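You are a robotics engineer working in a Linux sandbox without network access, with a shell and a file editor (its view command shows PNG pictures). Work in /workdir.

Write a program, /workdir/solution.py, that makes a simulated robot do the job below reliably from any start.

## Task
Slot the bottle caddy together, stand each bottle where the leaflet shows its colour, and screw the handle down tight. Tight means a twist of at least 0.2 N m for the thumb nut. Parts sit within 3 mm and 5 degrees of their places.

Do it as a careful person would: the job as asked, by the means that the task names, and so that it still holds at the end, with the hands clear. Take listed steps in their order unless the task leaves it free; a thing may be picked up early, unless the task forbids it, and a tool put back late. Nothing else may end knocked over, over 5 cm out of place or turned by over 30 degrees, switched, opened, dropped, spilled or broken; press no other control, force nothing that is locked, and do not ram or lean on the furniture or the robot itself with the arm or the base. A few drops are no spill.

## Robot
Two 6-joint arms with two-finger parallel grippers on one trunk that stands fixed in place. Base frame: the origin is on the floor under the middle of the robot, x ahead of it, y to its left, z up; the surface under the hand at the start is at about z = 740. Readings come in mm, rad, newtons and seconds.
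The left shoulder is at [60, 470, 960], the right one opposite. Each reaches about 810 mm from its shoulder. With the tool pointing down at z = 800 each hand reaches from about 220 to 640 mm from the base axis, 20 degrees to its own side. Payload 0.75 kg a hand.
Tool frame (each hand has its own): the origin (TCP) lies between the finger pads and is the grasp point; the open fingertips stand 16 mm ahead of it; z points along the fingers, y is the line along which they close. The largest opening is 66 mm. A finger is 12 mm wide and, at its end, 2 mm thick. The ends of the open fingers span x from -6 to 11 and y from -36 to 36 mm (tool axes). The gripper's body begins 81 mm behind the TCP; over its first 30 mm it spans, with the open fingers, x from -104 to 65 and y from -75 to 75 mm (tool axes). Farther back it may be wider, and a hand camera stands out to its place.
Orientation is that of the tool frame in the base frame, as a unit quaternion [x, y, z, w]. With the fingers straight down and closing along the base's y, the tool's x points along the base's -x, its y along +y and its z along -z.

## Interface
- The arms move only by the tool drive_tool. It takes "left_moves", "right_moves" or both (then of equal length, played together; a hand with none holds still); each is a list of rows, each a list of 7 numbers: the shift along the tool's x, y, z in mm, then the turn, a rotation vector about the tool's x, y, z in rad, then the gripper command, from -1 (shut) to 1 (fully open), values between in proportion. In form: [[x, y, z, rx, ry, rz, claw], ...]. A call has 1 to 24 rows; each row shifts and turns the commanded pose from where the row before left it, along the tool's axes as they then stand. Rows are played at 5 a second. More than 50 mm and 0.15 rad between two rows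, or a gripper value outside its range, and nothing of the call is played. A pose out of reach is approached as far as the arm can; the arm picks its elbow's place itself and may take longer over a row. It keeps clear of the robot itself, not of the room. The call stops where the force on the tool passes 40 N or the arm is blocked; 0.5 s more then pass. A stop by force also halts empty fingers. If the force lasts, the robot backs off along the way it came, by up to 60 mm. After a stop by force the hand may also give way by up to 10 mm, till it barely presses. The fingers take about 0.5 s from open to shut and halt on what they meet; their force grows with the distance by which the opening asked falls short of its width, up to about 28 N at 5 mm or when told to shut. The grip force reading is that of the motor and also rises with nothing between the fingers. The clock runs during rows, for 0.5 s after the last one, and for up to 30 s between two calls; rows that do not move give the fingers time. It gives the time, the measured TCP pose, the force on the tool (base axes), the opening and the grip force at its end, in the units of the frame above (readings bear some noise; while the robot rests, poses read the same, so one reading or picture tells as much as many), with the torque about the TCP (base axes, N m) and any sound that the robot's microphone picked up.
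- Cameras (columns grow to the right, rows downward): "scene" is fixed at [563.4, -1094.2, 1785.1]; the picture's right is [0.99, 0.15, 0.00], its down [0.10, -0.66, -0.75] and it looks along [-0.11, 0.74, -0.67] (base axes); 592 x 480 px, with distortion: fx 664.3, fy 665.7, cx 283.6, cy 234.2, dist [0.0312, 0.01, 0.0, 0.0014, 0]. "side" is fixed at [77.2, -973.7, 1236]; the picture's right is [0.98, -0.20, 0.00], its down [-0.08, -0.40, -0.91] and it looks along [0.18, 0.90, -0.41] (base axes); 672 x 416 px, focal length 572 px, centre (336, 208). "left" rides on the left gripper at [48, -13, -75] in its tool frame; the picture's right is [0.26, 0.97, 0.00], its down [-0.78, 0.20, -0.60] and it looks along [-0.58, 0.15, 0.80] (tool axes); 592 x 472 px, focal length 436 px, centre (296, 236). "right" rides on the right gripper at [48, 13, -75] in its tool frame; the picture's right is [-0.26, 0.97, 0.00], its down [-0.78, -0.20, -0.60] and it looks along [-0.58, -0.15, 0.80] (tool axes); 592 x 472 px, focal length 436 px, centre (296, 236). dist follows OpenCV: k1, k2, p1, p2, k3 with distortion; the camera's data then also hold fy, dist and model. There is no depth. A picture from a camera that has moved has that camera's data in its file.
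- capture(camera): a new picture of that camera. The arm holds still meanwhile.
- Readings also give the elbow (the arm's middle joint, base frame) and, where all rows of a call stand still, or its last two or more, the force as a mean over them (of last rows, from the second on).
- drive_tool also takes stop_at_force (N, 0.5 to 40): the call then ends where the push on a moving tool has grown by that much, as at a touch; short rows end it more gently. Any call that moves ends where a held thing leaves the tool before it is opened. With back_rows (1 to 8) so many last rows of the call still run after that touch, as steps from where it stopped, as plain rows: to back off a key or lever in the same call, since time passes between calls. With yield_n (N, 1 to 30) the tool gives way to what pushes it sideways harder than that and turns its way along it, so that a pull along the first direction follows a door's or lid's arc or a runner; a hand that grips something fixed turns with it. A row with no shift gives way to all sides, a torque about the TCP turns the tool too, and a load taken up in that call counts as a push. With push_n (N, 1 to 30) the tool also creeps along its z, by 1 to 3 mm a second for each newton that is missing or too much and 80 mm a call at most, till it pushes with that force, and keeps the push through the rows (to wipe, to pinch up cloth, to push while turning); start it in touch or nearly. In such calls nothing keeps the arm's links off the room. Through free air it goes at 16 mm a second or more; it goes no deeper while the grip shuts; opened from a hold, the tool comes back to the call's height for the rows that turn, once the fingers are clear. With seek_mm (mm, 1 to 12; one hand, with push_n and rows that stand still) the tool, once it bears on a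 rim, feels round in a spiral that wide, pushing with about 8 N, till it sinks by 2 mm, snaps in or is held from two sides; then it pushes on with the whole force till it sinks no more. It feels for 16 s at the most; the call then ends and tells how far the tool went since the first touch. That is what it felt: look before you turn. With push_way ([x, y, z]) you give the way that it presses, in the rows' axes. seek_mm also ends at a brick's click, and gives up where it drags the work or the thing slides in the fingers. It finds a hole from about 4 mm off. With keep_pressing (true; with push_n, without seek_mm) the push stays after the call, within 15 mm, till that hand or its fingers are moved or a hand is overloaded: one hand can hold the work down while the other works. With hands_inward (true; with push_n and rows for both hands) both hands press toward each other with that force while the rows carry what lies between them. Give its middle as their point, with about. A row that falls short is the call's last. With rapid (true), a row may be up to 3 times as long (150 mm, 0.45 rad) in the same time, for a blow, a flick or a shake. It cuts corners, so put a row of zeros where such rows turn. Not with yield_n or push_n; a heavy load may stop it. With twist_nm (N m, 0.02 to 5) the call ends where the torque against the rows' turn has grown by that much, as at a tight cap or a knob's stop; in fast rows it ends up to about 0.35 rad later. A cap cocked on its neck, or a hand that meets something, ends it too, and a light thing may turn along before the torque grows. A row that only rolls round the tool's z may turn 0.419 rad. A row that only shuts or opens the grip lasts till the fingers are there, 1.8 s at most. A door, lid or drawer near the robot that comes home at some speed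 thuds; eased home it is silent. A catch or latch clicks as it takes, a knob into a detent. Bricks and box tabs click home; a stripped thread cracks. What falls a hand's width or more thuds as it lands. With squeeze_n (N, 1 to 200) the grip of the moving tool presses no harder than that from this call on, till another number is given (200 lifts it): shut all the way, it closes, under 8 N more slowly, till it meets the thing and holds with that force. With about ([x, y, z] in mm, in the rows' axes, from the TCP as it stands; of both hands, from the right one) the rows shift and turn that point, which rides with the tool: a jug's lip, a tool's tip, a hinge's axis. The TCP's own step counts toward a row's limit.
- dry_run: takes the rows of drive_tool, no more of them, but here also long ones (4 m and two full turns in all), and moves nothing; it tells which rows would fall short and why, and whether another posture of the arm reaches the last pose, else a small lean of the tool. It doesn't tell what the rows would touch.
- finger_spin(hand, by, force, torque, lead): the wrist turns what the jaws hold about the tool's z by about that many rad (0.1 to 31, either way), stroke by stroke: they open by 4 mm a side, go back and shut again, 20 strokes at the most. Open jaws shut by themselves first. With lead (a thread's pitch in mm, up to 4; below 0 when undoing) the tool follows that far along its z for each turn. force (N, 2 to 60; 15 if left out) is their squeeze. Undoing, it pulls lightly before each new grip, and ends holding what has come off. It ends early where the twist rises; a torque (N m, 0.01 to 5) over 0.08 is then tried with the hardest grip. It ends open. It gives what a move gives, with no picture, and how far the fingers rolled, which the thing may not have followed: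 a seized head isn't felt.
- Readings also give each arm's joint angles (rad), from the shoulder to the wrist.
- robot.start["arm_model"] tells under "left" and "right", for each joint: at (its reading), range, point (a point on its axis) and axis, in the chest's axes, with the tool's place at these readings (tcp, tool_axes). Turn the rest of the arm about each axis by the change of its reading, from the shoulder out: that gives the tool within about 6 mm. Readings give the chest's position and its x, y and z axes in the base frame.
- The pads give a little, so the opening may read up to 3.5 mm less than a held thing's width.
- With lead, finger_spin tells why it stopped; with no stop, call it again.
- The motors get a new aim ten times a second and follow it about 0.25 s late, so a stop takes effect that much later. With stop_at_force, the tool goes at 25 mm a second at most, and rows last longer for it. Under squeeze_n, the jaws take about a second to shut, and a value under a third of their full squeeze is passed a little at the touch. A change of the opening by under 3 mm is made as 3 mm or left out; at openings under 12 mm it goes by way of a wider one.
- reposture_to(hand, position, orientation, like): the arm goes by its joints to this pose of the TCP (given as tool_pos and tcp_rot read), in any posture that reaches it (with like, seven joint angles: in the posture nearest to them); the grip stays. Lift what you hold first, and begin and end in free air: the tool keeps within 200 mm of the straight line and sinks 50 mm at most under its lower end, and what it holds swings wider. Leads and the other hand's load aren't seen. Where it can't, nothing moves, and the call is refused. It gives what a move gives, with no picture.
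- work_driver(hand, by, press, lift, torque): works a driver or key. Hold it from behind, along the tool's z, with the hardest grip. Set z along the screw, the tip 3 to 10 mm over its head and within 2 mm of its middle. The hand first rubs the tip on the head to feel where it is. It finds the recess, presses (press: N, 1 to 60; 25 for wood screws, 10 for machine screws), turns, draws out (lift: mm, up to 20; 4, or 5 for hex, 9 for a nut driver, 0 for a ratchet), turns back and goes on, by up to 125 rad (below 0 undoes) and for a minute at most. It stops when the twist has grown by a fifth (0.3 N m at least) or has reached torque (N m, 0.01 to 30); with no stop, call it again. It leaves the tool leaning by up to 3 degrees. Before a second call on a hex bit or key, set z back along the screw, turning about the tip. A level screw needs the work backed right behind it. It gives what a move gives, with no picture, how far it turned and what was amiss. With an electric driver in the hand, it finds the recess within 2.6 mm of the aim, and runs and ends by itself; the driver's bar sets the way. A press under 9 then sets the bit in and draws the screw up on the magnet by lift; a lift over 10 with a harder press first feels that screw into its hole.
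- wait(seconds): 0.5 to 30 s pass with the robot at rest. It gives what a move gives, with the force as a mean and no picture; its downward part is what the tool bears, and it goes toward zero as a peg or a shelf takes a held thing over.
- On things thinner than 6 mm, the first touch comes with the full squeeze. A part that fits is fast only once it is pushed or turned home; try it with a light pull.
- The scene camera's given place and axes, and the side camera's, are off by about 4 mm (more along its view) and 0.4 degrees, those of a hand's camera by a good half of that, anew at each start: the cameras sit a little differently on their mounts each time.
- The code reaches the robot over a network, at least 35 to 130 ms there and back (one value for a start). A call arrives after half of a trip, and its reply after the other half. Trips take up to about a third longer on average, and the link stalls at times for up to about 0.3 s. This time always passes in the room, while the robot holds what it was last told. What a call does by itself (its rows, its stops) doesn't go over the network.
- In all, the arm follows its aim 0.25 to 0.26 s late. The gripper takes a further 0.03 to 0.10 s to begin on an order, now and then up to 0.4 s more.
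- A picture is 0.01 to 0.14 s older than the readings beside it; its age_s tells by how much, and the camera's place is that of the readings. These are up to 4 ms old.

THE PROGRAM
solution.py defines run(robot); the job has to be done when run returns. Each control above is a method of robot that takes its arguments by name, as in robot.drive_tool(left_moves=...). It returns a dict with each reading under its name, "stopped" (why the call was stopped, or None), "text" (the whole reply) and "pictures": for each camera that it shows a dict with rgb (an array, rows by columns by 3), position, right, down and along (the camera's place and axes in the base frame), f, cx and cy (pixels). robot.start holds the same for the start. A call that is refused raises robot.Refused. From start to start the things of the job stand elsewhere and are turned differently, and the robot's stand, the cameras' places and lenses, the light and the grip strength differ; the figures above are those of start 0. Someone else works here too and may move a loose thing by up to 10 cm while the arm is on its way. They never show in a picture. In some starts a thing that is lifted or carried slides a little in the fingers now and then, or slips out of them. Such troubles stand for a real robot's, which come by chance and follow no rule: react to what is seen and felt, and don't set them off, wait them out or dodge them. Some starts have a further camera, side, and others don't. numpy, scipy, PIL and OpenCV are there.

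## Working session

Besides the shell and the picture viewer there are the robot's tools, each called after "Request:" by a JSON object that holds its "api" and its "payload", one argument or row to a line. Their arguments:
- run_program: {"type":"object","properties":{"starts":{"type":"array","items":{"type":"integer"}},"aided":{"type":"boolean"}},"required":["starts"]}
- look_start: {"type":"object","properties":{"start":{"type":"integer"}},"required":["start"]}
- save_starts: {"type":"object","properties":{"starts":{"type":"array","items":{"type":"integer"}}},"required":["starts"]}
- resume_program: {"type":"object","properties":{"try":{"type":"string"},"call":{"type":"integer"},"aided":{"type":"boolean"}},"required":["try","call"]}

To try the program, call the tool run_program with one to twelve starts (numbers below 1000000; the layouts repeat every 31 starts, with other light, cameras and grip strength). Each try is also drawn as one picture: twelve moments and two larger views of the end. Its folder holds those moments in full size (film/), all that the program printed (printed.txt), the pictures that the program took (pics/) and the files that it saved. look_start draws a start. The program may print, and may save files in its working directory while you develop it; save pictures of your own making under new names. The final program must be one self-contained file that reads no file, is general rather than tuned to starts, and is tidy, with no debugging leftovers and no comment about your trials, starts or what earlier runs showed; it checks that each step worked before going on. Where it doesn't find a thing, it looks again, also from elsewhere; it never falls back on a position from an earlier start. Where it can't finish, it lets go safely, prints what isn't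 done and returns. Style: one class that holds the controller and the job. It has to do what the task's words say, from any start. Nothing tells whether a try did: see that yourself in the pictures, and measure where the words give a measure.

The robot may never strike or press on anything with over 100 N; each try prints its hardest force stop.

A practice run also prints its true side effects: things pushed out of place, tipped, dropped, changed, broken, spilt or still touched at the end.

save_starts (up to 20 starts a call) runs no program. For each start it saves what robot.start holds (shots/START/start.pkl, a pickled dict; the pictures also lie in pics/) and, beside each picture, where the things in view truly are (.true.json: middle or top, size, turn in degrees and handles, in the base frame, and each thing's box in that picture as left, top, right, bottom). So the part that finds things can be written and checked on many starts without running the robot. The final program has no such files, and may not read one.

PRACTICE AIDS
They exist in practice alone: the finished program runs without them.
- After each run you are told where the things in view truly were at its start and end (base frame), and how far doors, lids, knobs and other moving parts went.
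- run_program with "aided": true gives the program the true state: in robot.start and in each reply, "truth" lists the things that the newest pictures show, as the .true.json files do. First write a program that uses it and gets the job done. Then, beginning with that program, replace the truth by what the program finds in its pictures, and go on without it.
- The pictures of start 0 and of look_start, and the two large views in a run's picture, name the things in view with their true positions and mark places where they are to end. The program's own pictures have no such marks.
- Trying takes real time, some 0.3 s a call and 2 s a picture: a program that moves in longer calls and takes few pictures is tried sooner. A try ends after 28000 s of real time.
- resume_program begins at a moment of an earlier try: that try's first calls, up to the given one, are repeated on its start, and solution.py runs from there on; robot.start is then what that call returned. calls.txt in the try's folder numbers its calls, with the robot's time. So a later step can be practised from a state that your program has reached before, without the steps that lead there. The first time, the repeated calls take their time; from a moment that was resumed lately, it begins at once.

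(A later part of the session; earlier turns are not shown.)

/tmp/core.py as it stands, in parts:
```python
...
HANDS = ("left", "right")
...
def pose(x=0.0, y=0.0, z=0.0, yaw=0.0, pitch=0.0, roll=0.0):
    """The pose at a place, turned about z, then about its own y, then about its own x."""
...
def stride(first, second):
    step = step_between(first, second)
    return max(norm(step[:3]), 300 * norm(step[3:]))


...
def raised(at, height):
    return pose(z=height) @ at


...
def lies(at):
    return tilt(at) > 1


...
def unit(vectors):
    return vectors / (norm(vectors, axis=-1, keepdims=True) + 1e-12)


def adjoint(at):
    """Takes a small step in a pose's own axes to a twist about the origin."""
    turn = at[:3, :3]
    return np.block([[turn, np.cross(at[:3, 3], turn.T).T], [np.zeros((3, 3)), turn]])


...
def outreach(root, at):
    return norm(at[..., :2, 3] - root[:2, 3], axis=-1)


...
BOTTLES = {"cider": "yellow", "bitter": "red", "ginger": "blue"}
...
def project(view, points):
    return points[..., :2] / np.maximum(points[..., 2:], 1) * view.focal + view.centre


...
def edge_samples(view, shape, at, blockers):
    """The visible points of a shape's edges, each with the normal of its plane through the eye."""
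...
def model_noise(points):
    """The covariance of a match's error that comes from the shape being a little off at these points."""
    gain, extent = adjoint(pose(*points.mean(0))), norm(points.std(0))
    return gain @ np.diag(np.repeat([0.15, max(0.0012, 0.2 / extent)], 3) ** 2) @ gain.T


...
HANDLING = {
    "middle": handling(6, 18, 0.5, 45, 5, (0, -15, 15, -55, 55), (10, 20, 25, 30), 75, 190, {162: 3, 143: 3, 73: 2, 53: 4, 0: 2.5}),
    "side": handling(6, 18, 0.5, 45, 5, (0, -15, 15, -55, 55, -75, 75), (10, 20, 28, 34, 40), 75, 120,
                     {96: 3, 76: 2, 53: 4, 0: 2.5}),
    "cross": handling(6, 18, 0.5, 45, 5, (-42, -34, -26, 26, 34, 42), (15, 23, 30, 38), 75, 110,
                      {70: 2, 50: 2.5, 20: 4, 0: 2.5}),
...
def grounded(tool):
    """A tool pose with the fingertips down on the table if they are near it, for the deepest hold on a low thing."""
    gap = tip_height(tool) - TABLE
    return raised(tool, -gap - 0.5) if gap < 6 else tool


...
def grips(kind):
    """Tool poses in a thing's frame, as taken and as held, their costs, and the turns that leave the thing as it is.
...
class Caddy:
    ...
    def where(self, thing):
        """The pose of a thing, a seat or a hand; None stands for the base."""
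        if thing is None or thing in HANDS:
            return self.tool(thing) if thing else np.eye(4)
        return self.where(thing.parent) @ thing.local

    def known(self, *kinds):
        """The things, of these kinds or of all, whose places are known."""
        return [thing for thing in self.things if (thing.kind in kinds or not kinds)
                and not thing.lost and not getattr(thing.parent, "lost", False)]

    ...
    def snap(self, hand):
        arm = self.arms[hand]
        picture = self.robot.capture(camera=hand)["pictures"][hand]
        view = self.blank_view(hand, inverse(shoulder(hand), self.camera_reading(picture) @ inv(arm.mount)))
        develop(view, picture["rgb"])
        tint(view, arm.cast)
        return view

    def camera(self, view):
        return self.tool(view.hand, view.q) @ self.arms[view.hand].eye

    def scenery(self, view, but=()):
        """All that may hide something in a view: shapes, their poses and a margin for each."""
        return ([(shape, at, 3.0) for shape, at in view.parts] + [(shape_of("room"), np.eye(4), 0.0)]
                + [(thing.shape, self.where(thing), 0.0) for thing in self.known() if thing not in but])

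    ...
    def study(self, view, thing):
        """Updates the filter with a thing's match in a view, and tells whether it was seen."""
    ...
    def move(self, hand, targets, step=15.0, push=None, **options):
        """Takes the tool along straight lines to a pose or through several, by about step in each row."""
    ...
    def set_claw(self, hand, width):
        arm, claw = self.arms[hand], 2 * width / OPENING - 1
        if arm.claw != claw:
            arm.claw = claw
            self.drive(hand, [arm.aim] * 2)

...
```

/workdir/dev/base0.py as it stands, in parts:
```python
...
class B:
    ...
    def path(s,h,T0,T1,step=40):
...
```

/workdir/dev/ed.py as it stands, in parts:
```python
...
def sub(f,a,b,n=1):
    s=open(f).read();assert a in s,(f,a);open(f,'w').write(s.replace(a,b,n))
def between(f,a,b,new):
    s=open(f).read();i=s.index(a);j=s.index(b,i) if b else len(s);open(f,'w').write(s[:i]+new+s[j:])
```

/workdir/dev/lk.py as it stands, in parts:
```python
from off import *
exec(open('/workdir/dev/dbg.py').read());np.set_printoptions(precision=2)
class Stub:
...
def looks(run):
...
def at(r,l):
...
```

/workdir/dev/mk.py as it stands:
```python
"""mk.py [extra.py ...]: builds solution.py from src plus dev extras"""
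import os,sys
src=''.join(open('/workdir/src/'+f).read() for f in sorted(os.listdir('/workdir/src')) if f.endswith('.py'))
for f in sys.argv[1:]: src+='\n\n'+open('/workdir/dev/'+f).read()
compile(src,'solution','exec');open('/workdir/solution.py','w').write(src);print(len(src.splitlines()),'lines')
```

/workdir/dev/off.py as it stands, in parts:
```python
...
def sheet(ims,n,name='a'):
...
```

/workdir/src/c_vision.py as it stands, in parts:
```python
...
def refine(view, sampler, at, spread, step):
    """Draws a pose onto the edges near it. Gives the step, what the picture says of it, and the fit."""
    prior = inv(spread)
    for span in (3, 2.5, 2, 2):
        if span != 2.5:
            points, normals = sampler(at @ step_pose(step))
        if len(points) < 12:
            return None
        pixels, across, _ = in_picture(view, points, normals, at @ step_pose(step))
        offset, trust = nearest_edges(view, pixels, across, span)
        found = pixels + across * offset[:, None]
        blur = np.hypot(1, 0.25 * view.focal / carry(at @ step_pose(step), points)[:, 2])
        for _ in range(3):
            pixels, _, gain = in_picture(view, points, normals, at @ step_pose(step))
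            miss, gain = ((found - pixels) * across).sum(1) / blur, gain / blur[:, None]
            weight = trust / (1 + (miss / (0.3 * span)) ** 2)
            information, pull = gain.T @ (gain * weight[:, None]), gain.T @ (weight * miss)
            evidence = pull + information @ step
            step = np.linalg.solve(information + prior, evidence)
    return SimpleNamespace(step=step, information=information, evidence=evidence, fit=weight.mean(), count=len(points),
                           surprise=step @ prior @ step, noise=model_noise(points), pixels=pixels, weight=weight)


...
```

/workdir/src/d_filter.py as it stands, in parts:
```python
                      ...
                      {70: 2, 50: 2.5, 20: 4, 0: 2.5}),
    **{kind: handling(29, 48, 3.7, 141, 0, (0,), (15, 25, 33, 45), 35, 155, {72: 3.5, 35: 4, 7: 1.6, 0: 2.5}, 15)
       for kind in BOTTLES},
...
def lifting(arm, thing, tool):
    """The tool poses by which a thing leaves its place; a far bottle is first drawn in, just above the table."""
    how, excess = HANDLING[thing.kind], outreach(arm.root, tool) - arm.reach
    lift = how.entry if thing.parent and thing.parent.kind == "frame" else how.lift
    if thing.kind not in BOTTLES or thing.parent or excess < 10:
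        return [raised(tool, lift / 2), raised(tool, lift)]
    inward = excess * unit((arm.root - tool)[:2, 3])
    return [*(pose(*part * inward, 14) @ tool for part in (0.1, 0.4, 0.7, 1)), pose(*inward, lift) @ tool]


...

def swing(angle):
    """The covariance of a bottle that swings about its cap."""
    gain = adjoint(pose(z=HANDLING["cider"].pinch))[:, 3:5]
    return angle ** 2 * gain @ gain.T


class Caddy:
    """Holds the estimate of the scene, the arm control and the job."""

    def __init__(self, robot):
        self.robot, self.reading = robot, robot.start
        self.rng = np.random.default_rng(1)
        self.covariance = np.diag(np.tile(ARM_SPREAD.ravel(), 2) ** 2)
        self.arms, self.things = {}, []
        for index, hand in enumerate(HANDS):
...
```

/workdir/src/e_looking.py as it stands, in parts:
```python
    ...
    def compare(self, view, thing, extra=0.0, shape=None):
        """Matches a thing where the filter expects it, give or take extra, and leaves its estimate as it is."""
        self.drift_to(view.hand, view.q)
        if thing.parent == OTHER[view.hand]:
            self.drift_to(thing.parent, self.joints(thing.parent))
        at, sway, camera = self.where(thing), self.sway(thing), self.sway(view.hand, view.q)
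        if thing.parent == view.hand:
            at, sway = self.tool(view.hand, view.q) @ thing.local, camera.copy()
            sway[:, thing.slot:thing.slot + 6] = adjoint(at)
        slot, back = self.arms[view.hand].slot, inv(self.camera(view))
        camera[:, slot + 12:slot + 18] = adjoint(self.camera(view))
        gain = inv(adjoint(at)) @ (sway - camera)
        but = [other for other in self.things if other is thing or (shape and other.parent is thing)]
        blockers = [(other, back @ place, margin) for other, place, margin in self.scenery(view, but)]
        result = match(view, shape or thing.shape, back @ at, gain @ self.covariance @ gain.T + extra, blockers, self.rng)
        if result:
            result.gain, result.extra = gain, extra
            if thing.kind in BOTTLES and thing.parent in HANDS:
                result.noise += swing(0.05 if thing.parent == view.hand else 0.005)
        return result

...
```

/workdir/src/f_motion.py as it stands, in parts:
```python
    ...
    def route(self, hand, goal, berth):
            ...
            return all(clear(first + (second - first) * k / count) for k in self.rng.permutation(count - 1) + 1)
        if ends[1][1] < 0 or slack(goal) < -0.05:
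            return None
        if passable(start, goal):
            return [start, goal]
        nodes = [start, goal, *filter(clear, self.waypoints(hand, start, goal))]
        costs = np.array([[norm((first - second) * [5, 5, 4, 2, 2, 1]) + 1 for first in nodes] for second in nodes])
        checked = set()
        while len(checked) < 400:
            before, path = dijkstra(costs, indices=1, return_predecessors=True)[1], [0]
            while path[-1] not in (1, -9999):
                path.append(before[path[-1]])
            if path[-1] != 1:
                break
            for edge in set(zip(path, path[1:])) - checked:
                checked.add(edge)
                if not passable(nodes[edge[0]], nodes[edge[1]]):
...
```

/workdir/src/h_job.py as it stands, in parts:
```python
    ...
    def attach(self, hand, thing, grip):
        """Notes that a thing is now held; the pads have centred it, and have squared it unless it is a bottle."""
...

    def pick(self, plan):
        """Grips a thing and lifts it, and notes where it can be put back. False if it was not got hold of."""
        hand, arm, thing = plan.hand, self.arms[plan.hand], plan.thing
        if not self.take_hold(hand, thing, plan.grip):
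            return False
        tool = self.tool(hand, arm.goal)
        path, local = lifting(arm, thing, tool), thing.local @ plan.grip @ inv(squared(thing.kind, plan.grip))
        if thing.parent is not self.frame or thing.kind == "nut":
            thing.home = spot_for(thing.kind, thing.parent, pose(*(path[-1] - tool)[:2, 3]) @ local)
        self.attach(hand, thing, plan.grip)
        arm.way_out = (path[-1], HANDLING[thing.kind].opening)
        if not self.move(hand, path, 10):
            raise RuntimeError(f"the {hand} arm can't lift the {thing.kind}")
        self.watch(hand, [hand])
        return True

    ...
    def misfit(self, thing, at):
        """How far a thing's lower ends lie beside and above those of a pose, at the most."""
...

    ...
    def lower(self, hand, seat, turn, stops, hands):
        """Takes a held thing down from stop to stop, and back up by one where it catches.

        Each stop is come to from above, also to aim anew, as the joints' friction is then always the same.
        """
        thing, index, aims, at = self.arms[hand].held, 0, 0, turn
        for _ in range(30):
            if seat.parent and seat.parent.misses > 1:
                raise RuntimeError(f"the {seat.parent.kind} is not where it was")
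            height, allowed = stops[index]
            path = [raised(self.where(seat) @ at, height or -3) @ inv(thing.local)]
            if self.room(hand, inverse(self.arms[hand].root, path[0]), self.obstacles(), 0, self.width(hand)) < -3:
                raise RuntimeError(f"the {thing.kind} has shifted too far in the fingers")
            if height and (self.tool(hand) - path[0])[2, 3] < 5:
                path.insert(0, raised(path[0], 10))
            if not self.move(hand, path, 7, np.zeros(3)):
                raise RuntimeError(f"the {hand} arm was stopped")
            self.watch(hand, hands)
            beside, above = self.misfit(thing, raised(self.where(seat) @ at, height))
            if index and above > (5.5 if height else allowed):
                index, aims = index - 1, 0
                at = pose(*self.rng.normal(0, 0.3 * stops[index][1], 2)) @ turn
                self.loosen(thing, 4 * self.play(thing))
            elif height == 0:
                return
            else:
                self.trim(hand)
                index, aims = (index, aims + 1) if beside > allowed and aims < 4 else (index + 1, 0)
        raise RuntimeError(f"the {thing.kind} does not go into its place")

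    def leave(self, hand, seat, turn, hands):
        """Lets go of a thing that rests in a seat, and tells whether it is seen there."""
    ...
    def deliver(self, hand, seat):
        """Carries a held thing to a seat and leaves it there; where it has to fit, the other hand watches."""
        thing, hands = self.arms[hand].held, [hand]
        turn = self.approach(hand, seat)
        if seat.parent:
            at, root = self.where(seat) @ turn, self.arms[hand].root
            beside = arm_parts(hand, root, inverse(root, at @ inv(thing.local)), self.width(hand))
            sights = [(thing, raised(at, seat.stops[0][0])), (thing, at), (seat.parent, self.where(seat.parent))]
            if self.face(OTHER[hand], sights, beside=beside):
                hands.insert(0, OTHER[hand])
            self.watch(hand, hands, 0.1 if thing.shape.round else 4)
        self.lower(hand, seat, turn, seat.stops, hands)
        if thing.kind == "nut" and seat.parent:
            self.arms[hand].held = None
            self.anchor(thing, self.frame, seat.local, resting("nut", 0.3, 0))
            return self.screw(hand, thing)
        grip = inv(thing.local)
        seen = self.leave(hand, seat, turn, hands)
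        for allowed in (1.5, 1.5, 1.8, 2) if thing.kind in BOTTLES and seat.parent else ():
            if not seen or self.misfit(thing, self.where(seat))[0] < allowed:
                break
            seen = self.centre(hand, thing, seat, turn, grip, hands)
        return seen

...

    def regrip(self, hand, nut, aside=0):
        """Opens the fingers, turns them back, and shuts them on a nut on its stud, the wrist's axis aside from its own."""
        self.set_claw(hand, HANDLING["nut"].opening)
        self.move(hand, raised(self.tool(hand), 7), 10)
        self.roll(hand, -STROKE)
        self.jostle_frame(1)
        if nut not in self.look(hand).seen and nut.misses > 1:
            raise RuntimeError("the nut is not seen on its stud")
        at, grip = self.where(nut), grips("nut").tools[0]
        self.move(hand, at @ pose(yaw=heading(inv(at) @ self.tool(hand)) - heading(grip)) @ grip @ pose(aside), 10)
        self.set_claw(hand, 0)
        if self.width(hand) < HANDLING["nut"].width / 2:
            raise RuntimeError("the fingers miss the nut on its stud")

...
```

View /workdir/view/a.png

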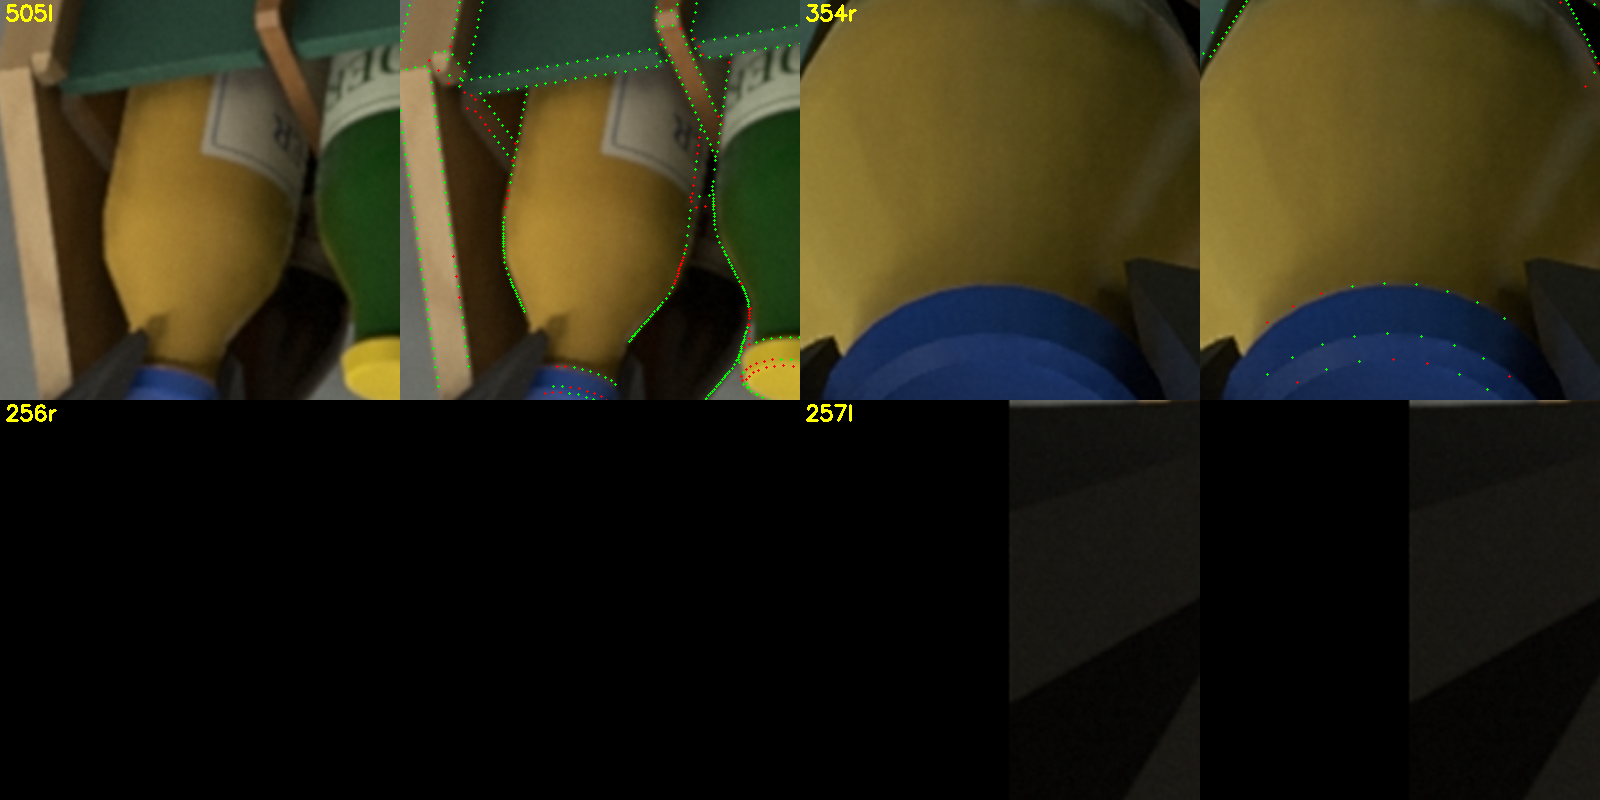

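```bash
cd /workdir/dev; cat > /tmp/t.py <<'E'
from lk import *
offs=np.arange(-5,3.01,.1); acc={k:np.zeros((2,75,len(offs))) for k in BOTTLES}; cnt={k:np.zeros((2,75)) for k in BOTTLES}
for run in ('034_start180','034_start147','034_start172','034_start166','034_start128','034_start168','033_start136','033_start142','033_start150'):
    r,L=looks(run)
    for i in range(30,len(L)-1,max(1,len(L)//130)):
        l=L[i]; c=at(r,l); v=c.snap(l['hand'])
        for t in c.known('frame'): c.study(v,t)
        for t in c.known(*BOTTLES):
            if t.parent in HANDS or lies(t.local): continue
            cam=inv(c.camera(v)); A=cam@c.where(t)
            if not 150<A[2,3]<480 or not c.study(v,t): continue
            cam=inv(c.camera(v)); A=cam@c.where(t)
            sh=SimpleNamespace(**{**vars(t.shape),'points':np.zeros((0,3)),'ways':np.zeros((0,3))})
            P,N=edge_samples(v,sh,A,[(o,cam@p,m) for o,p,m in c.scenery(v,[t])])
            if len(P)<60: continue
            X=P[:,None]+unit(P*[1,1,0])[:,None]*offs[:,None]
            px=project(v,X@A[:3,:3].T+A[:3,3]).astype(np.float32); prof=cv2.remap(v.tone,px,None,cv2.INTER_CUBIC)
            g=norm(np.gradient(cv2.GaussianBlur(prof,(7,1),1.5),axis=1),axis=2); k=g.argmax(1); w=int(t.parent is not None)
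            for z,kk in zip(P[:,2],k):
                if 1<kk<len(offs)-2: acc[t.kind][w,int(z/2),kk]+=1; cnt[t.kind][w,int(z/2)]+=1
ims=[]
for w in (0,1):
  for k in BOTTLES:
    a=cv2.GaussianBlur(acc[k][w],(5,1),1); a=a/(a.max(1,keepdims=True)+1e-6)
    im=cv2.cvtColor(cv2.resize((a[::-1]*255).astype(np.uint8),None,fx=5,fy=5,interpolation=0),cv2.COLOR_GRAY2BGR)
    for o in range(-5,4): im[:,min((o+5)*50+2,im.shape[1]-1)]=(0,0,255) if o==0 else (255,100,0)
    cv2.putText(im,f'{k} {w} {cnt[k][w].max():.0f}',(5,15),0,.5,(0,255,255)); ims.append(im)
sheet(ims,3); pickle.dump((offs,acc),open('/tmp/acc.pkl','wb'))
E
time ./py /tmp/t.py
```

```text
real	3m59.391s
user	3m57.208s
sys	0m1.286s
```

View /workdir/view/a.png

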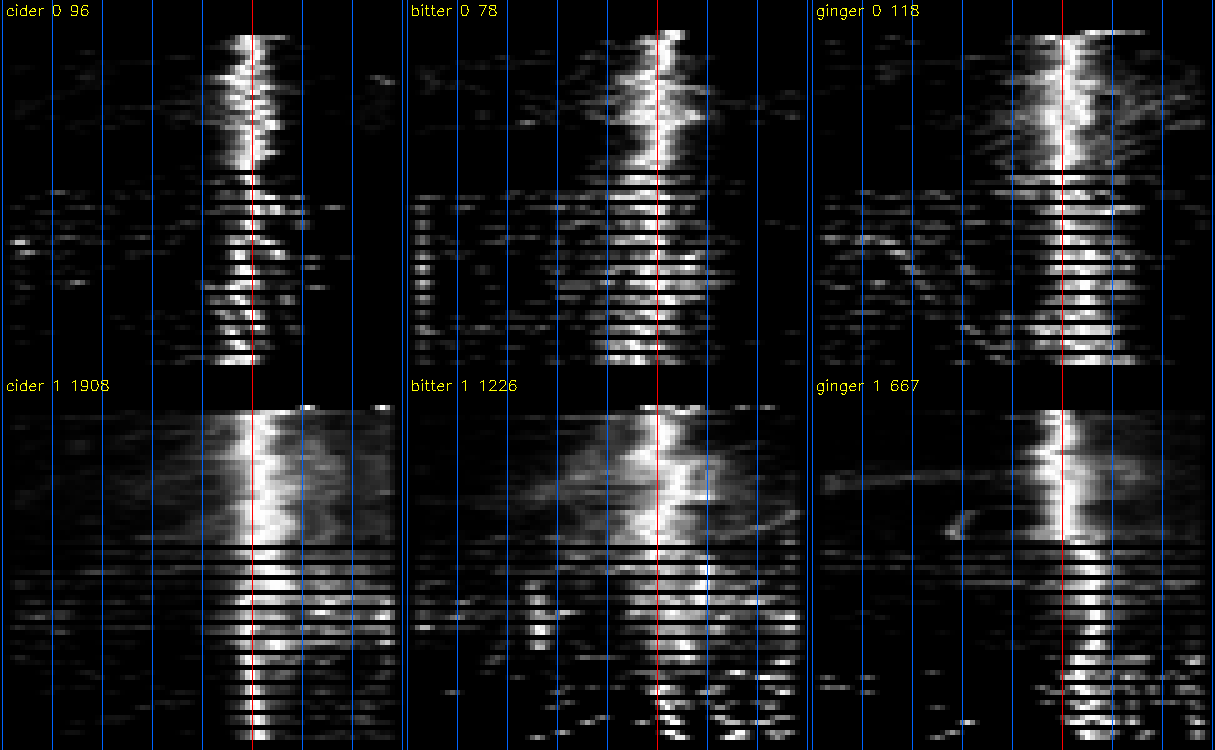

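```bash
cd /workdir; sed -n 300,380p src/d_filter.py; cat dev/ed.py
```

```text
    def error(self, hand, q):
        """True less read joint angles: a lasting offset, and a drift that holds only near the last look."""
        arm = self.arms[hand]
        return arm.offset + arm.drift * self.kinship(hand, q)

    def true_joints(self, hand, q=None):
        q = self.joints(hand) if q is None else q
        return q + self.error(hand, q)

    def tool(self, hand, q=None):
        return forward(self.arms[hand].root, self.true_joints(hand, q))

    def parts(self, hand):
        return arm_parts(hand, self.arms[hand].root, self.true_joints(hand), self.width(hand))

    def where(self, thing):
        """The pose of a thing, a seat or a hand; None stands for the base."""
        if thing is None or thing in HANDS:
            return self.tool(thing) if thing else np.eye(4)
        return self.where(thing.parent) @ thing.local

    def known(self, *kinds):
        """The things, of these kinds or of all, whose places are known."""
        return [thing for thing in self.things if (thing.kind in kinds or not kinds)
                and not thing.lost and not getattr(thing.parent, "lost", False)]

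    def sway(self, thing, q=None):
        """How the state's errors move a thing, or a hand at the reading q: a twist for each."""
        if thing in HANDS:
            arm, gain = self.arms[thing], np.zeros((6, len(self.covariance)))
            gain[:, arm.slot:arm.slot + 12] = np.tile(joint_twists(arm.root, self.true_joints(thing, q)), 2)
            gain[:, arm.slot + 18:arm.slot + 24] = adjoint(arm.root)
            return gain
        gain = np.zeros((6, len(self.covariance))) if thing.parent is None else self.sway(thing.parent)
        gain[:, thing.slot:thing.slot + 6] = adjoint(self.where(thing))
        return gain

    def drift_to(self, hand, q):
        arm, keep = self.arms[hand], self.kinship(hand, q)
        part = slice(arm.slot + 6, arm.slot + 12)
        self.covariance[part] *= keep
        self.covariance[:, part] *= keep
        self.covariance[part, part] += np.diag((1 - keep ** 2) * ARM_SPREAD[1] ** 2)
        arm.drift, arm.drift_at = arm.drift * keep, q

    def add(self, kind):
        thing = SimpleNamespace(slot=len(self.covariance), kind=kind, shape=shape_of(kind), parent=None, local=None,
                                lost=True, misses=0, home=None)
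        self.covariance = np.pad(self.covariance, (0, 6))
        self.things.append(thing)
        return thing

    def anchor(self, thing, parent, local, spread):
        """Sets what a thing rests on or is held by, its pose there, and how unsure that is."""
        thing.parent, thing.local, thing.lost, thing.misses = parent, local, False, 0
        part = slice(thing.slot, thing.slot + 6)
        self.covariance[part] = self.covariance[:, part] = 0
        self.loosen(thing, spread)

    def loosen(self, thing, spread):
        part = slice(thing.slot, thing.slot + 6)
        self.covariance[part, part] += spread

    def absorb(self, result):
        """Updates the filter with a match; a long step counts for less, as it is only nearly linear."""
        soften = inv(np.eye(6) + result.information @ result.noise * max(1, norm(result.step * IN_MM) / 2.5) ** 3)
        information, evidence = soften @ result.information, soften @ result.evidence
        reach = self.covariance @ result.gain.T
        kalman = reach @ inv(np.eye(6) + information @ result.gain @ reach)
        change = kalman @ evidence
        self.covariance -= kalman @ information @ reach.T
        self.covariance = (self.covariance + self.covariance.T) / 2
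        for arm in self.arms.values():
            offset, drift, eye, root = change[arm.slot:arm.slot + ARM_SPREAD.size].reshape(-1, 6)
            arm.offset, arm.drift = arm.offset + offset, arm.drift + drift
            arm.eye, arm.root = arm.eye @ step_pose(eye), arm.root @ step_pose(root)
        for thing in self.things:
            if thing.local is not None:
                thing.local = thing.local @ step_pose(change[thing.slot:thing.slot + 6])
import os
os.chdir('/workdir')
A,B,C,D,E,F,G,H=sorted('src/'+f for f in os.listdir('src') if f.endswith('.py'))
def sub(f,a,b,n=1):
    s=open(f).read();assert a in s,(f,a);open(f,'w').write(s.replace(a,b,n))
def between(f,a,b,new):
    s=open(f).read();i=s.index(a);j=s.index(b,i) if b else len(s);open(f,'w').write(s[:i]+new+s[j:])
```

```bash
cd /workdir/dev; cp -r ../src src_bak4; cat > /tmp/e.py <<'E'
from ed import *
between(D,'def swing(angle):','class Caddy:','''def glass_noise(eye, points):
    """The covariance by which a bottle's vague outline may mislead: in distance, and in tilt unless its foot shows."""
    cap = pose(z=HANDLING["cider"].pinch)
    swing = 0.01 if (points[:, 2] < 10).sum() > 8 else 0.15
    gain = np.c_[swing * adjoint(cap)[:, 3:5], np.r_[0.007 * (eye - cap[:3, 3]), 0, 0, 0]]
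    return gain @ gain.T


''')
sub(E,'''            if thing.kind in BOTTLES and thing.parent in HANDS:
                result.noise += swing(0.05 if thing.parent == view.hand else 0.005)
''','''            if thing.kind in BOTTLES and thing.parent:
                result.noise += glass_noise(inv(back @ at)[:3, 3], result.points)
''')
sub(C,'noise=model_noise(points), pixels=pixels','noise=model_noise(points), points=points, pixels=pixels')
sub(D,'7: 1.6, 0: 2.5}','7: 1.3, 0: 4.5}')
sub(H,'path = [raised(self.where(seat) @ at, height or -3) @ inv(thing.local)]','path = [grounded(raised(self.where(seat) @ at, height or -3) @ inv(thing.local))]')
sub(D,'outreach(arm.root, tool) - arm.reach\n','outreach(arm.root, tool) - arm.reach + 12\n')
sub(H,'if not self.move(hand, path, 10):\n            raise RuntimeError(f"the {hand} arm can\'t lift','if not self.move(hand, path, 10) and not self.move(hand, path[-1], 10):\n            raise RuntimeError(f"the {hand} arm can\'t lift')
sub(F,'len(checked) < 400','len(checked) < 1500')
between(H,'        grip = inv(thing.local)\n        seen = self.leave','    def regrip(','''        return (self.centre if thing.kind in BOTTLES and seat.parent else self.leave)(hand, seat, turn, hands)

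    def centre(self, hand, seat, turn, hands):
        """Leaves a bottle in its cell, and sets it anew till it stands in the middle. Tells whether it does.

        It is measured better when it stands free than when it is held, so each new aim allows for the difference.
        """
        thing, choice, misses = self.arms[hand].held, grips(seat.kind), []
        grip = min((choice.turns[:, None] @ choice.tools).reshape(-1, 4, 4), key=lambda tool: stride(tool, inv(thing.local)))
        for allowed in (1.3, 1.3, 1.5, 1.7, 2, 2.3):
            if misses:
                self.move(hand, self.where(thing) @ grip, 10)
                self.set_claw(hand, 0)
                self.attach(hand, thing, grip)
                aim = np.sum(misses[1:], 0) / (len(misses) - 0.8) + np.zeros(2)
                self.lower(hand, seat, pose(*aim.clip(-3, 3)) @ turn, seat.stops[-2:], hands)
            held = inv(self.where(seat)) @ self.where(thing)
            if not self.leave(hand, seat, turn, hands):
                break
            if self.misfit(thing, self.where(seat))[0] < allowed:
                return True
            misses.append((held - inv(self.where(seat)) @ self.where(thing))[:2, 3])
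        return False

''')
E
./py /tmp/e.py; grep -n "def leave" -A10 ../src/h_job.py; cat res.py; ls ../runs/034_start147 | tr '\n' ' ' | cut -c1-1500
```

```text
143:    def leave(self, hand, seat, turn, hands):
144-        """Lets go of a thing that rests in a seat, and tells whether it is seen there."""
145-        thing, at = self.arms[hand].held, self.where(seat) @ turn
146-        at[:2, 3] = self.where(thing)[:2, 3]
147-        self.anchor(thing, None, at, 0)
148-        self.reparent(thing, seat.parent, 0)
149-        self.loosen(thing, 0.5 * self.play(thing))
150-        self.let_go(hand, thing.kind)
151-        return any([thing in self.look(each).seen for each in hands])
152-
153-    def deliver(self, hand, seat):
"""res.py run (lookindex|statefile) main.py|code : builds solution.py that resumes from a frozen state"""
import sys,glob,pickle,base64,zlib,subprocess,os
d=glob.glob(f'/workdir/runs/{sys.argv[1]}*')[0];f=open(d+'/looks.pkl','rb');start=pickle.load(f)
if sys.argv[2].isdigit():
    for i in range(int(sys.argv[2])+1): l=pickle.load(f)
    state,call=l['state'],l['call']-1
else:
    n=glob.glob(d+f'/state_{sys.argv[2]}*')[0];state=open(n,'rb').read();call=int(os.path.basename(n).split('_')[1])
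code=open(sys.argv[3]).read() if sys.argv[3].endswith('.py') else 'def GO(c):\n    '+sys.argv[3].replace('\\n','\n    ')
start.pop('truth',None)
open('/workdir/dev/m_res.py','w').write(f"RESUME=({base64.b64encode(pickle.dumps(start))!r},{base64.b64encode(state)!r},{call})\n{code}\nMAIN=GO\n")
subprocess.run(['python','/workdir/dev/mk.py','dbg.py','m_res.py']);print('resume',os.path.basename(d),'call',call)
calls.txt film film.png log.txt looks.pkl moves.pkl pics printed.txt solution.py state_0_recover.bin state_1018_centre.bin state_1060_fill.bin state_1067_deliver.bin state_109_drag.bin state_1126_centre.bin state_1143_recover.bin state_1145_deliver.bin state_1185_fill.bin state_1193_deliver.bin state_1215_centre.bin state_1239_centre.bin state_123_drag.bin state_1254_centre.bin state_1272_fill.bin state_1282_deliver.bin state_1301_fill.bin state_1309_deliver.bin state_1381_screw.bin state_138_drag.bin state_1444_fill.bin state_1444_park.bin state_1453_deliver.bin state_1461_fill.bin state_1467_deliver.bin state_1488_screw.bin state_151_drag.bin state_164_drag.bin state_177_drag.bin state_191_drag.bin state_205_drag.bin state_219_drag.bin state_233_fill.bin state_241_deliver.bin state_265_fill.bin state_266_recover.bin state_297_drag.bin state_297_make_workplace.bin state_310_drag.bin state_323_fill.bin state_32_make_workplace.bin state_32_park.bin state_331_deliver.bin state_352_fill.bin state_362_recover.bin state_394_drag.bin state_394_make_workplace.bin state_407_drag.bin state_40_deliver.bin state_421_fill.bin state_428_deliver.bin state_451_drag.bin state_451_make_workplace.bin state_466_drag.bin state_481_fill.bin state_489_deliver.bin state_48_park.bin state_513_fill.bin state_522_deliver.bin state_546_drag.bin state_546_make_workplace.bin state_54_deliver.bin state_562_drag.bin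 state_576_fill.bin state_584_deliver.bin state_610_fill.bin state_617_deliver.bin state_639
```

```bash
cd /workdir; python dev/mk.py dbg.py; df -h /workdir | tail -1; du -sh runs
```

```text
2293 lines
/dev/vda        252G   11G   71G  13% /
8.6G	runs
```

Request:
{"api": "run_program", "payload": {
  "starts": [147,170,180,184,168,166],
  "aided": true
}}

```text
start 147: the program ran to its end; ended at 1748 s after 1029 calls; force stops 0; side effects: none; picture: runs/035_start147/film.png
truly, at the start (base frame, mm): caddy frame middle [597.0, -43.0, 834.0], turned 12.0 degrees; side board middle [343.0, 158.0, 779.0], turned -75.0 degrees; side board middle [380.0, 168.0, 779.0], turned -75.0 degrees; middle board middle [417.0, 178.0, 779.0], turned -75.0 degrees; cross board middle [453.0, 188.0, 779.0], turned -75.0 degrees; cross board middle [490.0, 198.0, 779.0], turned -75.0 degrees; bitter stubby bottle middle [464.0, -306.0, 812.0], turned 142.0 degrees; bitter stubby bottle middle [694.0, -224.0, 812.0], turned -142.0 degrees; cider stubby bottle middle [564.0, -212.0, 812.0], turned 172.0 degrees; cider stubby bottle middle [663.0, -465.0, 812.0], turned -95.0 degrees; ginger stubby bottle middle [405.0, -144.0, 812.0], turned 168.0 degrees; ginger stubby bottle middle [439.0, -508.0, 812.0], turned -74.0 degrees; handle bar middle [558.0, 312.0, 747.0], turned 90.0 degrees; thumb nut middle [358.0, 11.0, 747.0], turned -129.0 degrees; thumb nut middle [559.0, 128.0, 747.0], turned 157.0 degrees; board stand middle [417.0, 178.0, 751.0], turned -75.0 degrees
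truly, at the end (base frame, mm): caddy frame middle [360.0, -62.0, 834.0], turned 91.0 degrees; side board middle [292.0, -63.0, 783.0], turned -89.0 degrees; side board middle [428.0, -60.0, 783.0], turned -89.0 degrees; middle board middle [360.0, -62.0, 783.0], turned -88.0 degrees; cross board middle [359.0, -28.0, 783.0], turned 1.0 degrees; cross board middle [361.0, -96.0, 783.0], turned 1.0 degrees; bitter stubby bottle middle [394.0, -129.0, 824.0], turned -141.0 degrees; bitter stubby bottle middle [325.0, 6.0, 824.0], turned -66.0 degrees; cider stubby bottle middle [394.0, -61.0, 824.0], turned -141.0 degrees; cider stubby bottle middle [327.0, -62.0, 824.0], turned -78.0 degrees; ginger stubby bottle middle [328.0, -130.0, 824.0], turned 125.0 degrees; ginger stubby bottle middle [392.0, 7.0, 824.0], turned 16.0 degrees; handle bar middle [359.0, -62.0, 912.0], turned 91.0 degrees; thumb nut middle [362.0, -173.0, 927.0], turned -56.0 degrees; thumb nut middle [357.0, 49.0, 927.0], turned 63.0 degrees
Trouble: no hand can take the middle to its place
The caddy is assembled, filled and screwed tight.
bottles 0.7,0.4|-0.4,0.0  -0.3,1.5|-0.6,1.0  0.2,-1.7|-0.4,-1.2  -0.5,1.0|-0.6,0.2  -0.0,-0.3|-0.4,-0.8  0.4,0.9|-0.6,0.8 twists [0.33, 0.29, 0.36]
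calls 1029 looks 357 cpu 217

start 170: the program ran to its end; ended at 1416 s after 883 calls; force stops 0; side effects: none; picture: runs/035_start170/film.png
truly, at the start (base frame, mm): caddy frame middle [601.0, 55.0, 834.0], turned -74.0 degrees; side board middle [427.0, 384.0, 779.0], turned -93.0 degrees; side board middle [465.0, 382.0, 779.0], turned -93.0 degrees; middle board middle [503.0, 380.0, 779.0], turned -93.0 degrees; cross board middle [541.0, 378.0, 779.0], turned -93.0 degrees; cross board middle [579.0, 376.0, 779.0], turned -93.0 degrees; bitter stubby bottle middle [370.0, -207.0, 812.0], turned 23.0 degrees; bitter stubby bottle middle [571.0, -439.0, 812.0], turned 86.0 degrees; cider stubby bottle middle [472.0, -326.0, 812.0], turned 44.0 degrees; cider stubby bottle middle [678.0, -153.0, 812.0], turned 150.0 degrees; ginger stubby bottle middle [526.0, -133.0, 812.0], turned 49.0 degrees; ginger stubby bottle middle [574.0, -310.0, 812.0], turned 11.0 degrees; handle bar middle [671.0, 330.0, 747.0], turned -88.0 degrees; thumb nut middle [448.0, -5.0, 747.0], turned -115.0 degrees; thumb nut middle [573.0, 239.0, 747.0], turned -15.0 degrees; board stand middle [503.0, 380.0, 751.0], turned -93.0 degrees
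truly, at the end (base frame, mm): caddy frame middle [386.0, -58.0, 834.0], turned -89.0 degrees; side board middle [455.0, -57.0, 783.0], turned -89.0 degrees; side board middle [318.0, -59.0, 783.0], turned -89.0 degrees; middle board middle [386.0, -58.0, 783.0], turned -89.0 degrees; cross board middle [386.0, -24.0, 783.0], turned 1.0 degrees; cross board middle [387.0, -92.0, 783.0], turned 1.0 degrees; bitter stubby bottle middle [351.0, 11.0, 824.0], turned 101.0 degrees; bitter stubby bottle middle [422.0, -126.0, 824.0], turned 162.0 degrees; cider stubby bottle middle [422.0, -57.0, 824.0], turned 81.0 degrees; cider stubby bottle middle [353.0, -57.0, 824.0], turned 93.0 degrees; ginger stubby bottle middle [353.0, -127.0, 824.0], turned 5.0 degrees; ginger stubby bottle middle [418.0, 11.0, 824.0], turned 67.0 degrees; handle bar middle [386.0, -58.0, 912.0], turned -89.0 degrees; thumb nut middle [388.0, -169.0, 927.0], turned -99.0 degrees; thumb nut middle [385.0, 53.0, 927.0], turned -112.0 degrees; board stand middle [503.0, 380.0, 751.0], turned -93.0 degrees
The caddy is assembled, filled and screwed tight.
bottles -0.5,1.6|-0.4,2.0  -1.0,0.7|-1.6,1.0  0.1,0.3|0.6,0.8  -1.2,-0.4|-1.6,0.2  -0.7,-0.7|-0.4,-0.8  0.6,0.3|0.4,-0.2 twists [0.31, 0.34, 0.37]
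calls 883 looks 344 cpu 187

start 180: the program ran to its end; ended at 1240 s after 762 calls; force stops 0; side effects: none; picture: runs/035_start180/film.png
truly, at the start (base frame, mm): caddy frame middle [549.0, -40.0, 834.0], turned -5.0 degrees; side board middle [233.0, 356.0, 779.0], turned -86.0 degrees; side board middle [271.0, 359.0, 779.0], turned -86.0 degrees; middle board middle [308.0, 361.0, 779.0], turned -86.0 degrees; cross board middle [346.0, 364.0, 779.0], turned -86.0 degrees; cross board middle [384.0, 367.0, 779.0], turned -86.0 degrees; bitter stubby bottle middle [339.0, -63.0, 812.0], turned -141.0 degrees; bitter stubby bottle middle [604.0, -211.0, 812.0], turned 41.0 degrees; cider stubby bottle middle [311.0, -260.0, 812.0], turned -80.0 degrees; cider stubby bottle middle [310.0, -175.0, 812.0], turned -154.0 degrees; ginger stubby bottle middle [270.0, 134.0, 812.0], turned 163.0 degrees; ginger stubby bottle middle [464.0, -334.0, 812.0], turned -27.0 degrees; handle bar middle [542.0, 318.0, 747.0], turned -124.0 degrees; thumb nut middle [568.0, 167.0, 747.0], turned -76.0 degrees; thumb nut middle [340.0, 85.0, 747.0], turned -9.0 degrees; board stand middle [308.0, 361.0, 751.0], turned -86.0 degrees
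truly, at the end (base frame, mm): caddy frame middle [362.0, -47.0, 834.0], turned -69.0 degrees; side board middle [298.0, -72.0, 783.0], turned 111.0 degrees; side board middle [425.0, -23.0, 783.0], turned -69.0 degrees; middle board middle [362.0, -48.0, 783.0], turned -69.0 degrees; cross board middle [349.0, -16.0, 783.0], turned -159.0 degrees; cross board middle [374.0, -79.0, 783.0], turned -159.0 degrees; bitter stubby bottle middle [419.0, -99.0, 824.0], turned -60.0 degrees; bitter stubby bottle middle [306.0, 5.0, 824.0], turned 121.0 degrees; cider stubby bottle middle [394.0, -34.0, 824.0], turned -43.0 degrees; cider stubby bottle middle [330.0, -59.0, 824.0], turned -117.0 degrees; ginger stubby bottle middle [369.0, 28.0, 824.0], turned 139.0 degrees; ginger stubby bottle middle [355.0, -122.0, 824.0], turned -51.0 degrees; handle bar middle [362.0, -48.0, 912.0], turned 111.0 degrees; thumb nut middle [402.0, -151.0, 927.0], turned -151.0 degrees; thumb nut middle [321.0, 56.0, 927.0], turned -85.0 degrees; board stand middle [310.0, 362.0, 751.0], turned -85.0 degrees
The caddy is assembled, filled and screwed tight.
bottles 0.2,1.0|-0.7,0.5  0.6,0.1|-0.3,-0.2  1.2,0.5|1.0,0.6  -0.9,1.0|-0.6,0.4  1.0,0.0|0.5,-0.6  -0.2,0.9|-0.5,0.6 twists [0.32, 0.35, 0.34]
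calls 762 looks 281 cpu 178

start 184: the program ran to its end; ended at 1440 s after 879 calls; force stops 0; side effects: none; picture: runs/035_start184/film.png
truly, at the start (base frame, mm): caddy frame middle [435.0, 27.0, 834.0], turned -84.0 degrees; side board middle [289.0, 304.0, 779.0], turned -80.0 degrees; side board middle [326.0, 310.0, 779.0], turned -80.0 degrees; middle board middle [364.0, 317.0, 779.0], turned -80.0 degrees; cross board middle [401.0, 324.0, 779.0], turned -80.0 degrees; cross board middle [438.0, 330.0, 779.0], turned -80.0 degrees; bitter stubby bottle middle [637.0, -95.0, 812.0], turned 137.0 degrees; bitter stubby bottle middle [556.0, -423.0, 812.0], turned 104.0 degrees; cider stubby bottle middle [425.0, -437.0, 812.0], turned 94.0 degrees; cider stubby bottle middle [320.0, -243.0, 812.0], turned 122.0 degrees; ginger stubby bottle middle [570.0, -198.0, 812.0], turned 168.0 degrees; ginger stubby bottle middle [275.0, -129.0, 812.0], turned -129.0 degrees; handle bar middle [544.0, 213.0, 747.0], turned -86.0 degrees; thumb nut middle [612.0, 35.0, 747.0], turned -173.0 degrees; thumb nut middle [457.0, -284.0, 747.0], turned 45.0 degrees; board stand middle [364.0, 317.0, 751.0], turned -80.0 degrees
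truly, at the end (base frame, mm): caddy frame middle [332.0, -10.0, 834.0], turned -99.0 degrees; side board middle [264.0, 0.0, 783.0], turned -99.0 degrees; side board middle [399.0, -22.0, 783.0], turned -99.0 degrees; middle board middle [332.0, -11.0, 783.0], turned -99.0 degrees; cross board middle [326.0, -44.0, 783.0], turned -10.0 degrees; cross board middle [337.0, 22.0, 783.0], turned -9.0 degrees; bitter stubby bottle middle [309.0, 62.0, 824.0], turned -143.0 degrees; bitter stubby bottle middle [354.0, -82.0, 824.0], turned 169.0 degrees; cider stubby bottle middle [366.0, -15.0, 824.0], turned 114.0 degrees; cider stubby bottle middle [298.0, -5.0, 824.0], turned -50.0 degrees; ginger stubby bottle middle [375.0, 51.0, 824.0], turned -173.0 degrees; ginger stubby bottle middle [286.0, -71.0, 824.0], turned 177.0 degrees; handle bar middle [332.0, -10.0, 912.0], turned -99.0 degrees; thumb nut middle [349.0, 99.0, 927.0], turned 88.0 degrees; thumb nut middle [314.0, -120.0, 927.0], turned 91.0 degrees; board stand middle [362.0, 317.0, 751.0], turned -80.0 degrees
Trouble: the right arm can't bring the cider to its place
Trouble: the ginger slipped out of the right hand
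Trouble: the handle slipped out of the left hand
The caddy is assembled, filled and screwed tight.
bottles -0.5,-0.1|-0.4,0.4  0.2,0.1|0.4,-0.4  -0.6,-1.2|-0.3,-1.0  0.5,-0.1|0.5,0.0  0.5,-1.1|1.0,-1.1  -0.8,-1.1|-0.6,-1.9 twists [0.36, 0.37]
calls 879 looks 336 cpu 204

start 168: the program ran to its end; ended at 1251 s after 756 calls; force stops 0; side effects: none; picture: runs/035_start168/film.png
truly, at the start (base frame, mm): caddy frame middle [471.0, -13.0, 834.0], turned 80.0 degrees; side board middle [402.0, 340.0, 779.0], turned -110.0 degrees; side board middle [438.0, 327.0, 779.0], turned -110.0 degrees; middle board middle [474.0, 314.0, 779.0], turned -110.0 degrees; cross board middle [509.0, 301.0, 779.0], turned -110.0 degrees; cross board middle [545.0, 287.0, 779.0], turned -110.0 degrees; bitter stubby bottle middle [212.0, -254.0, 812.0], turned -11.0 degrees; bitter stubby bottle middle [376.0, -376.0, 812.0], turned 152.0 degrees; cider stubby bottle middle [284.0, -446.0, 812.0], turned 71.0 degrees; cider stubby bottle middle [414.0, -226.0, 812.0], turned -72.0 degrees; ginger stubby bottle middle [290.0, -52.0, 812.0], turned -175.0 degrees; ginger stubby bottle middle [303.0, -310.0, 812.0], turned 171.0 degrees; handle bar middle [663.0, 255.0, 747.0], turned -103.0 degrees; thumb nut middle [617.0, 57.0, 747.0], turned 109.0 degrees; thumb nut middle [332.0, 102.0, 747.0], turned -110.0 degrees; board stand middle [474.0, 314.0, 751.0], turned -110.0 degrees
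truly, at the end (base frame, mm): caddy frame middle [335.0, -14.0, 834.0], turned 97.0 degrees; side board middle [267.0, -22.0, 783.0], turned -83.0 degrees; side board middle [403.0, -6.0, 783.0], turned -83.0 degrees; middle board middle [335.0, -14.0, 783.0], turned -83.0 degrees; cross board middle [331.0, 19.0, 783.0], turned -173.0 degrees; cross board middle [339.0, -49.0, 783.0], turned 7.0 degrees; bitter stubby bottle middle [293.0, 50.0, 824.0], turned 71.0 degrees; bitter stubby bottle middle [376.0, -77.0, 824.0], turned -141.0 degrees; cider stubby bottle middle [302.0, -19.0, 824.0], turned 63.0 degrees; cider stubby bottle middle [368.0, -9.0, 824.0], turned -35.0 degrees; ginger stubby bottle middle [361.0, 58.0, 824.0], turned -138.0 degrees; ginger stubby bottle middle [309.0, -85.0, 824.0], turned 133.0 degrees; handle bar middle [335.0, -15.0, 912.0], turned -83.0 degrees; thumb nut middle [348.0, -124.0, 927.0], turned 37.0 degrees; thumb nut middle [321.0, 96.0, 927.0], turned 159.0 degrees; board stand middle [472.0, 314.0, 751.0], turned -110.0 degrees
The caddy is assembled, filled and screwed tight.
bottles -0.4,-0.2|-0.9,-0.6  1.0,0.9|0.9,0.6  -0.9,-0.7|-0.5,-1.0  -1.0,-0.0|-0.6,0.1  -0.6,0.9|-0.3,0.6  -0.5,0.3|-0.7,-0.5 twists [0.34, 0.36]
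calls 756 looks 303 cpu 184

start 166: the program ran to its end; ended at 1377 s after 838 calls; force stops 0; side effects: none; picture: runs/035_start166/film.png
truly, at the start (base frame, mm): caddy frame middle [549.0, -20.0, 834.0], turned 11.0 degrees; side board middle [301.0, 323.0, 779.0], turned -72.0 degrees; side board middle [337.0, 335.0, 779.0], turned -72.0 degrees; middle board middle [373.0, 347.0, 779.0], turned -72.0 degrees; cross board middle [409.0, 358.0, 779.0], turned -72.0 degrees; cross board middle [445.0, 370.0, 779.0], turned -72.0 degrees; bitter stubby bottle middle [460.0, -360.0, 812.0], turned 67.0 degrees; bitter stubby bottle middle [375.0, -274.0, 812.0], turned 80.0 degrees; cider stubby bottle middle [683.0, -274.0, 812.0], turned -169.0 degrees; cider stubby bottle middle [312.0, 25.0, 812.0], turned 37.0 degrees; ginger stubby bottle middle [398.0, 133.0, 812.0], turned -49.0 degrees; ginger stubby bottle middle [352.0, -105.0, 812.0], turned -3.0 degrees; handle bar middle [507.0, 387.0, 747.0], turned -86.0 degrees; thumb nut middle [314.0, 144.0, 747.0], turned 83.0 degrees; thumb nut middle [690.0, -147.0, 747.0], turned -177.0 degrees; board stand middle [373.0, 347.0, 751.0], turned -72.0 degrees
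truly, at the end (base frame, mm): caddy frame middle [349.0, -30.0, 834.0], turned -84.0 degrees; side board middle [417.0, -24.0, 783.0], turned -84.0 degrees; side board middle [281.0, -37.0, 783.0], turned -84.0 degrees; middle board middle [349.0, -31.0, 783.0], turned -84.0 degrees; cross board middle [352.0, -65.0, 783.0], turned -174.0 degrees; cross board middle [346.0, 3.0, 783.0], turned -174.0 degrees; bitter stubby bottle middle [389.0, -95.0, 824.0], turned 133.0 degrees; bitter stubby bottle middle [309.0, 35.0, 824.0], turned 160.0 degrees; cider stubby bottle middle [316.0, -34.0, 824.0], turned -177.0 degrees; cider stubby bottle middle [384.0, -26.0, 824.0], turned 43.0 degrees; ginger stubby bottle middle [377.0, 42.0, 824.0], turned -89.0 degrees; ginger stubby bottle middle [323.0, -101.0, 824.0], turned -41.0 degrees; handle bar middle [349.0, -31.0, 912.0], turned -84.0 degrees; thumb nut middle [338.0, 80.0, 927.0], turned 75.0 degrees; thumb nut middle [361.0, -140.0, 927.0], turned -85.0 degrees; board stand middle [375.0, 347.0, 751.0], turned -72.0 degrees
The caddy is assembled, filled and screwed tight.
bottles -0.3,-0.6|-0.5,-0.8  0.2,-0.4|0.3,-1.2  0.4,-0.2|0.8,-1.0  -0.4,1.3|-0.8,1.0  0.0,-1.2|0.1,-0.7  0.6,-0.7|0.7,-1.4 twists [0.37, 0.28, 0.27, 0.35]
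calls 838 looks 317 cpu 170
```

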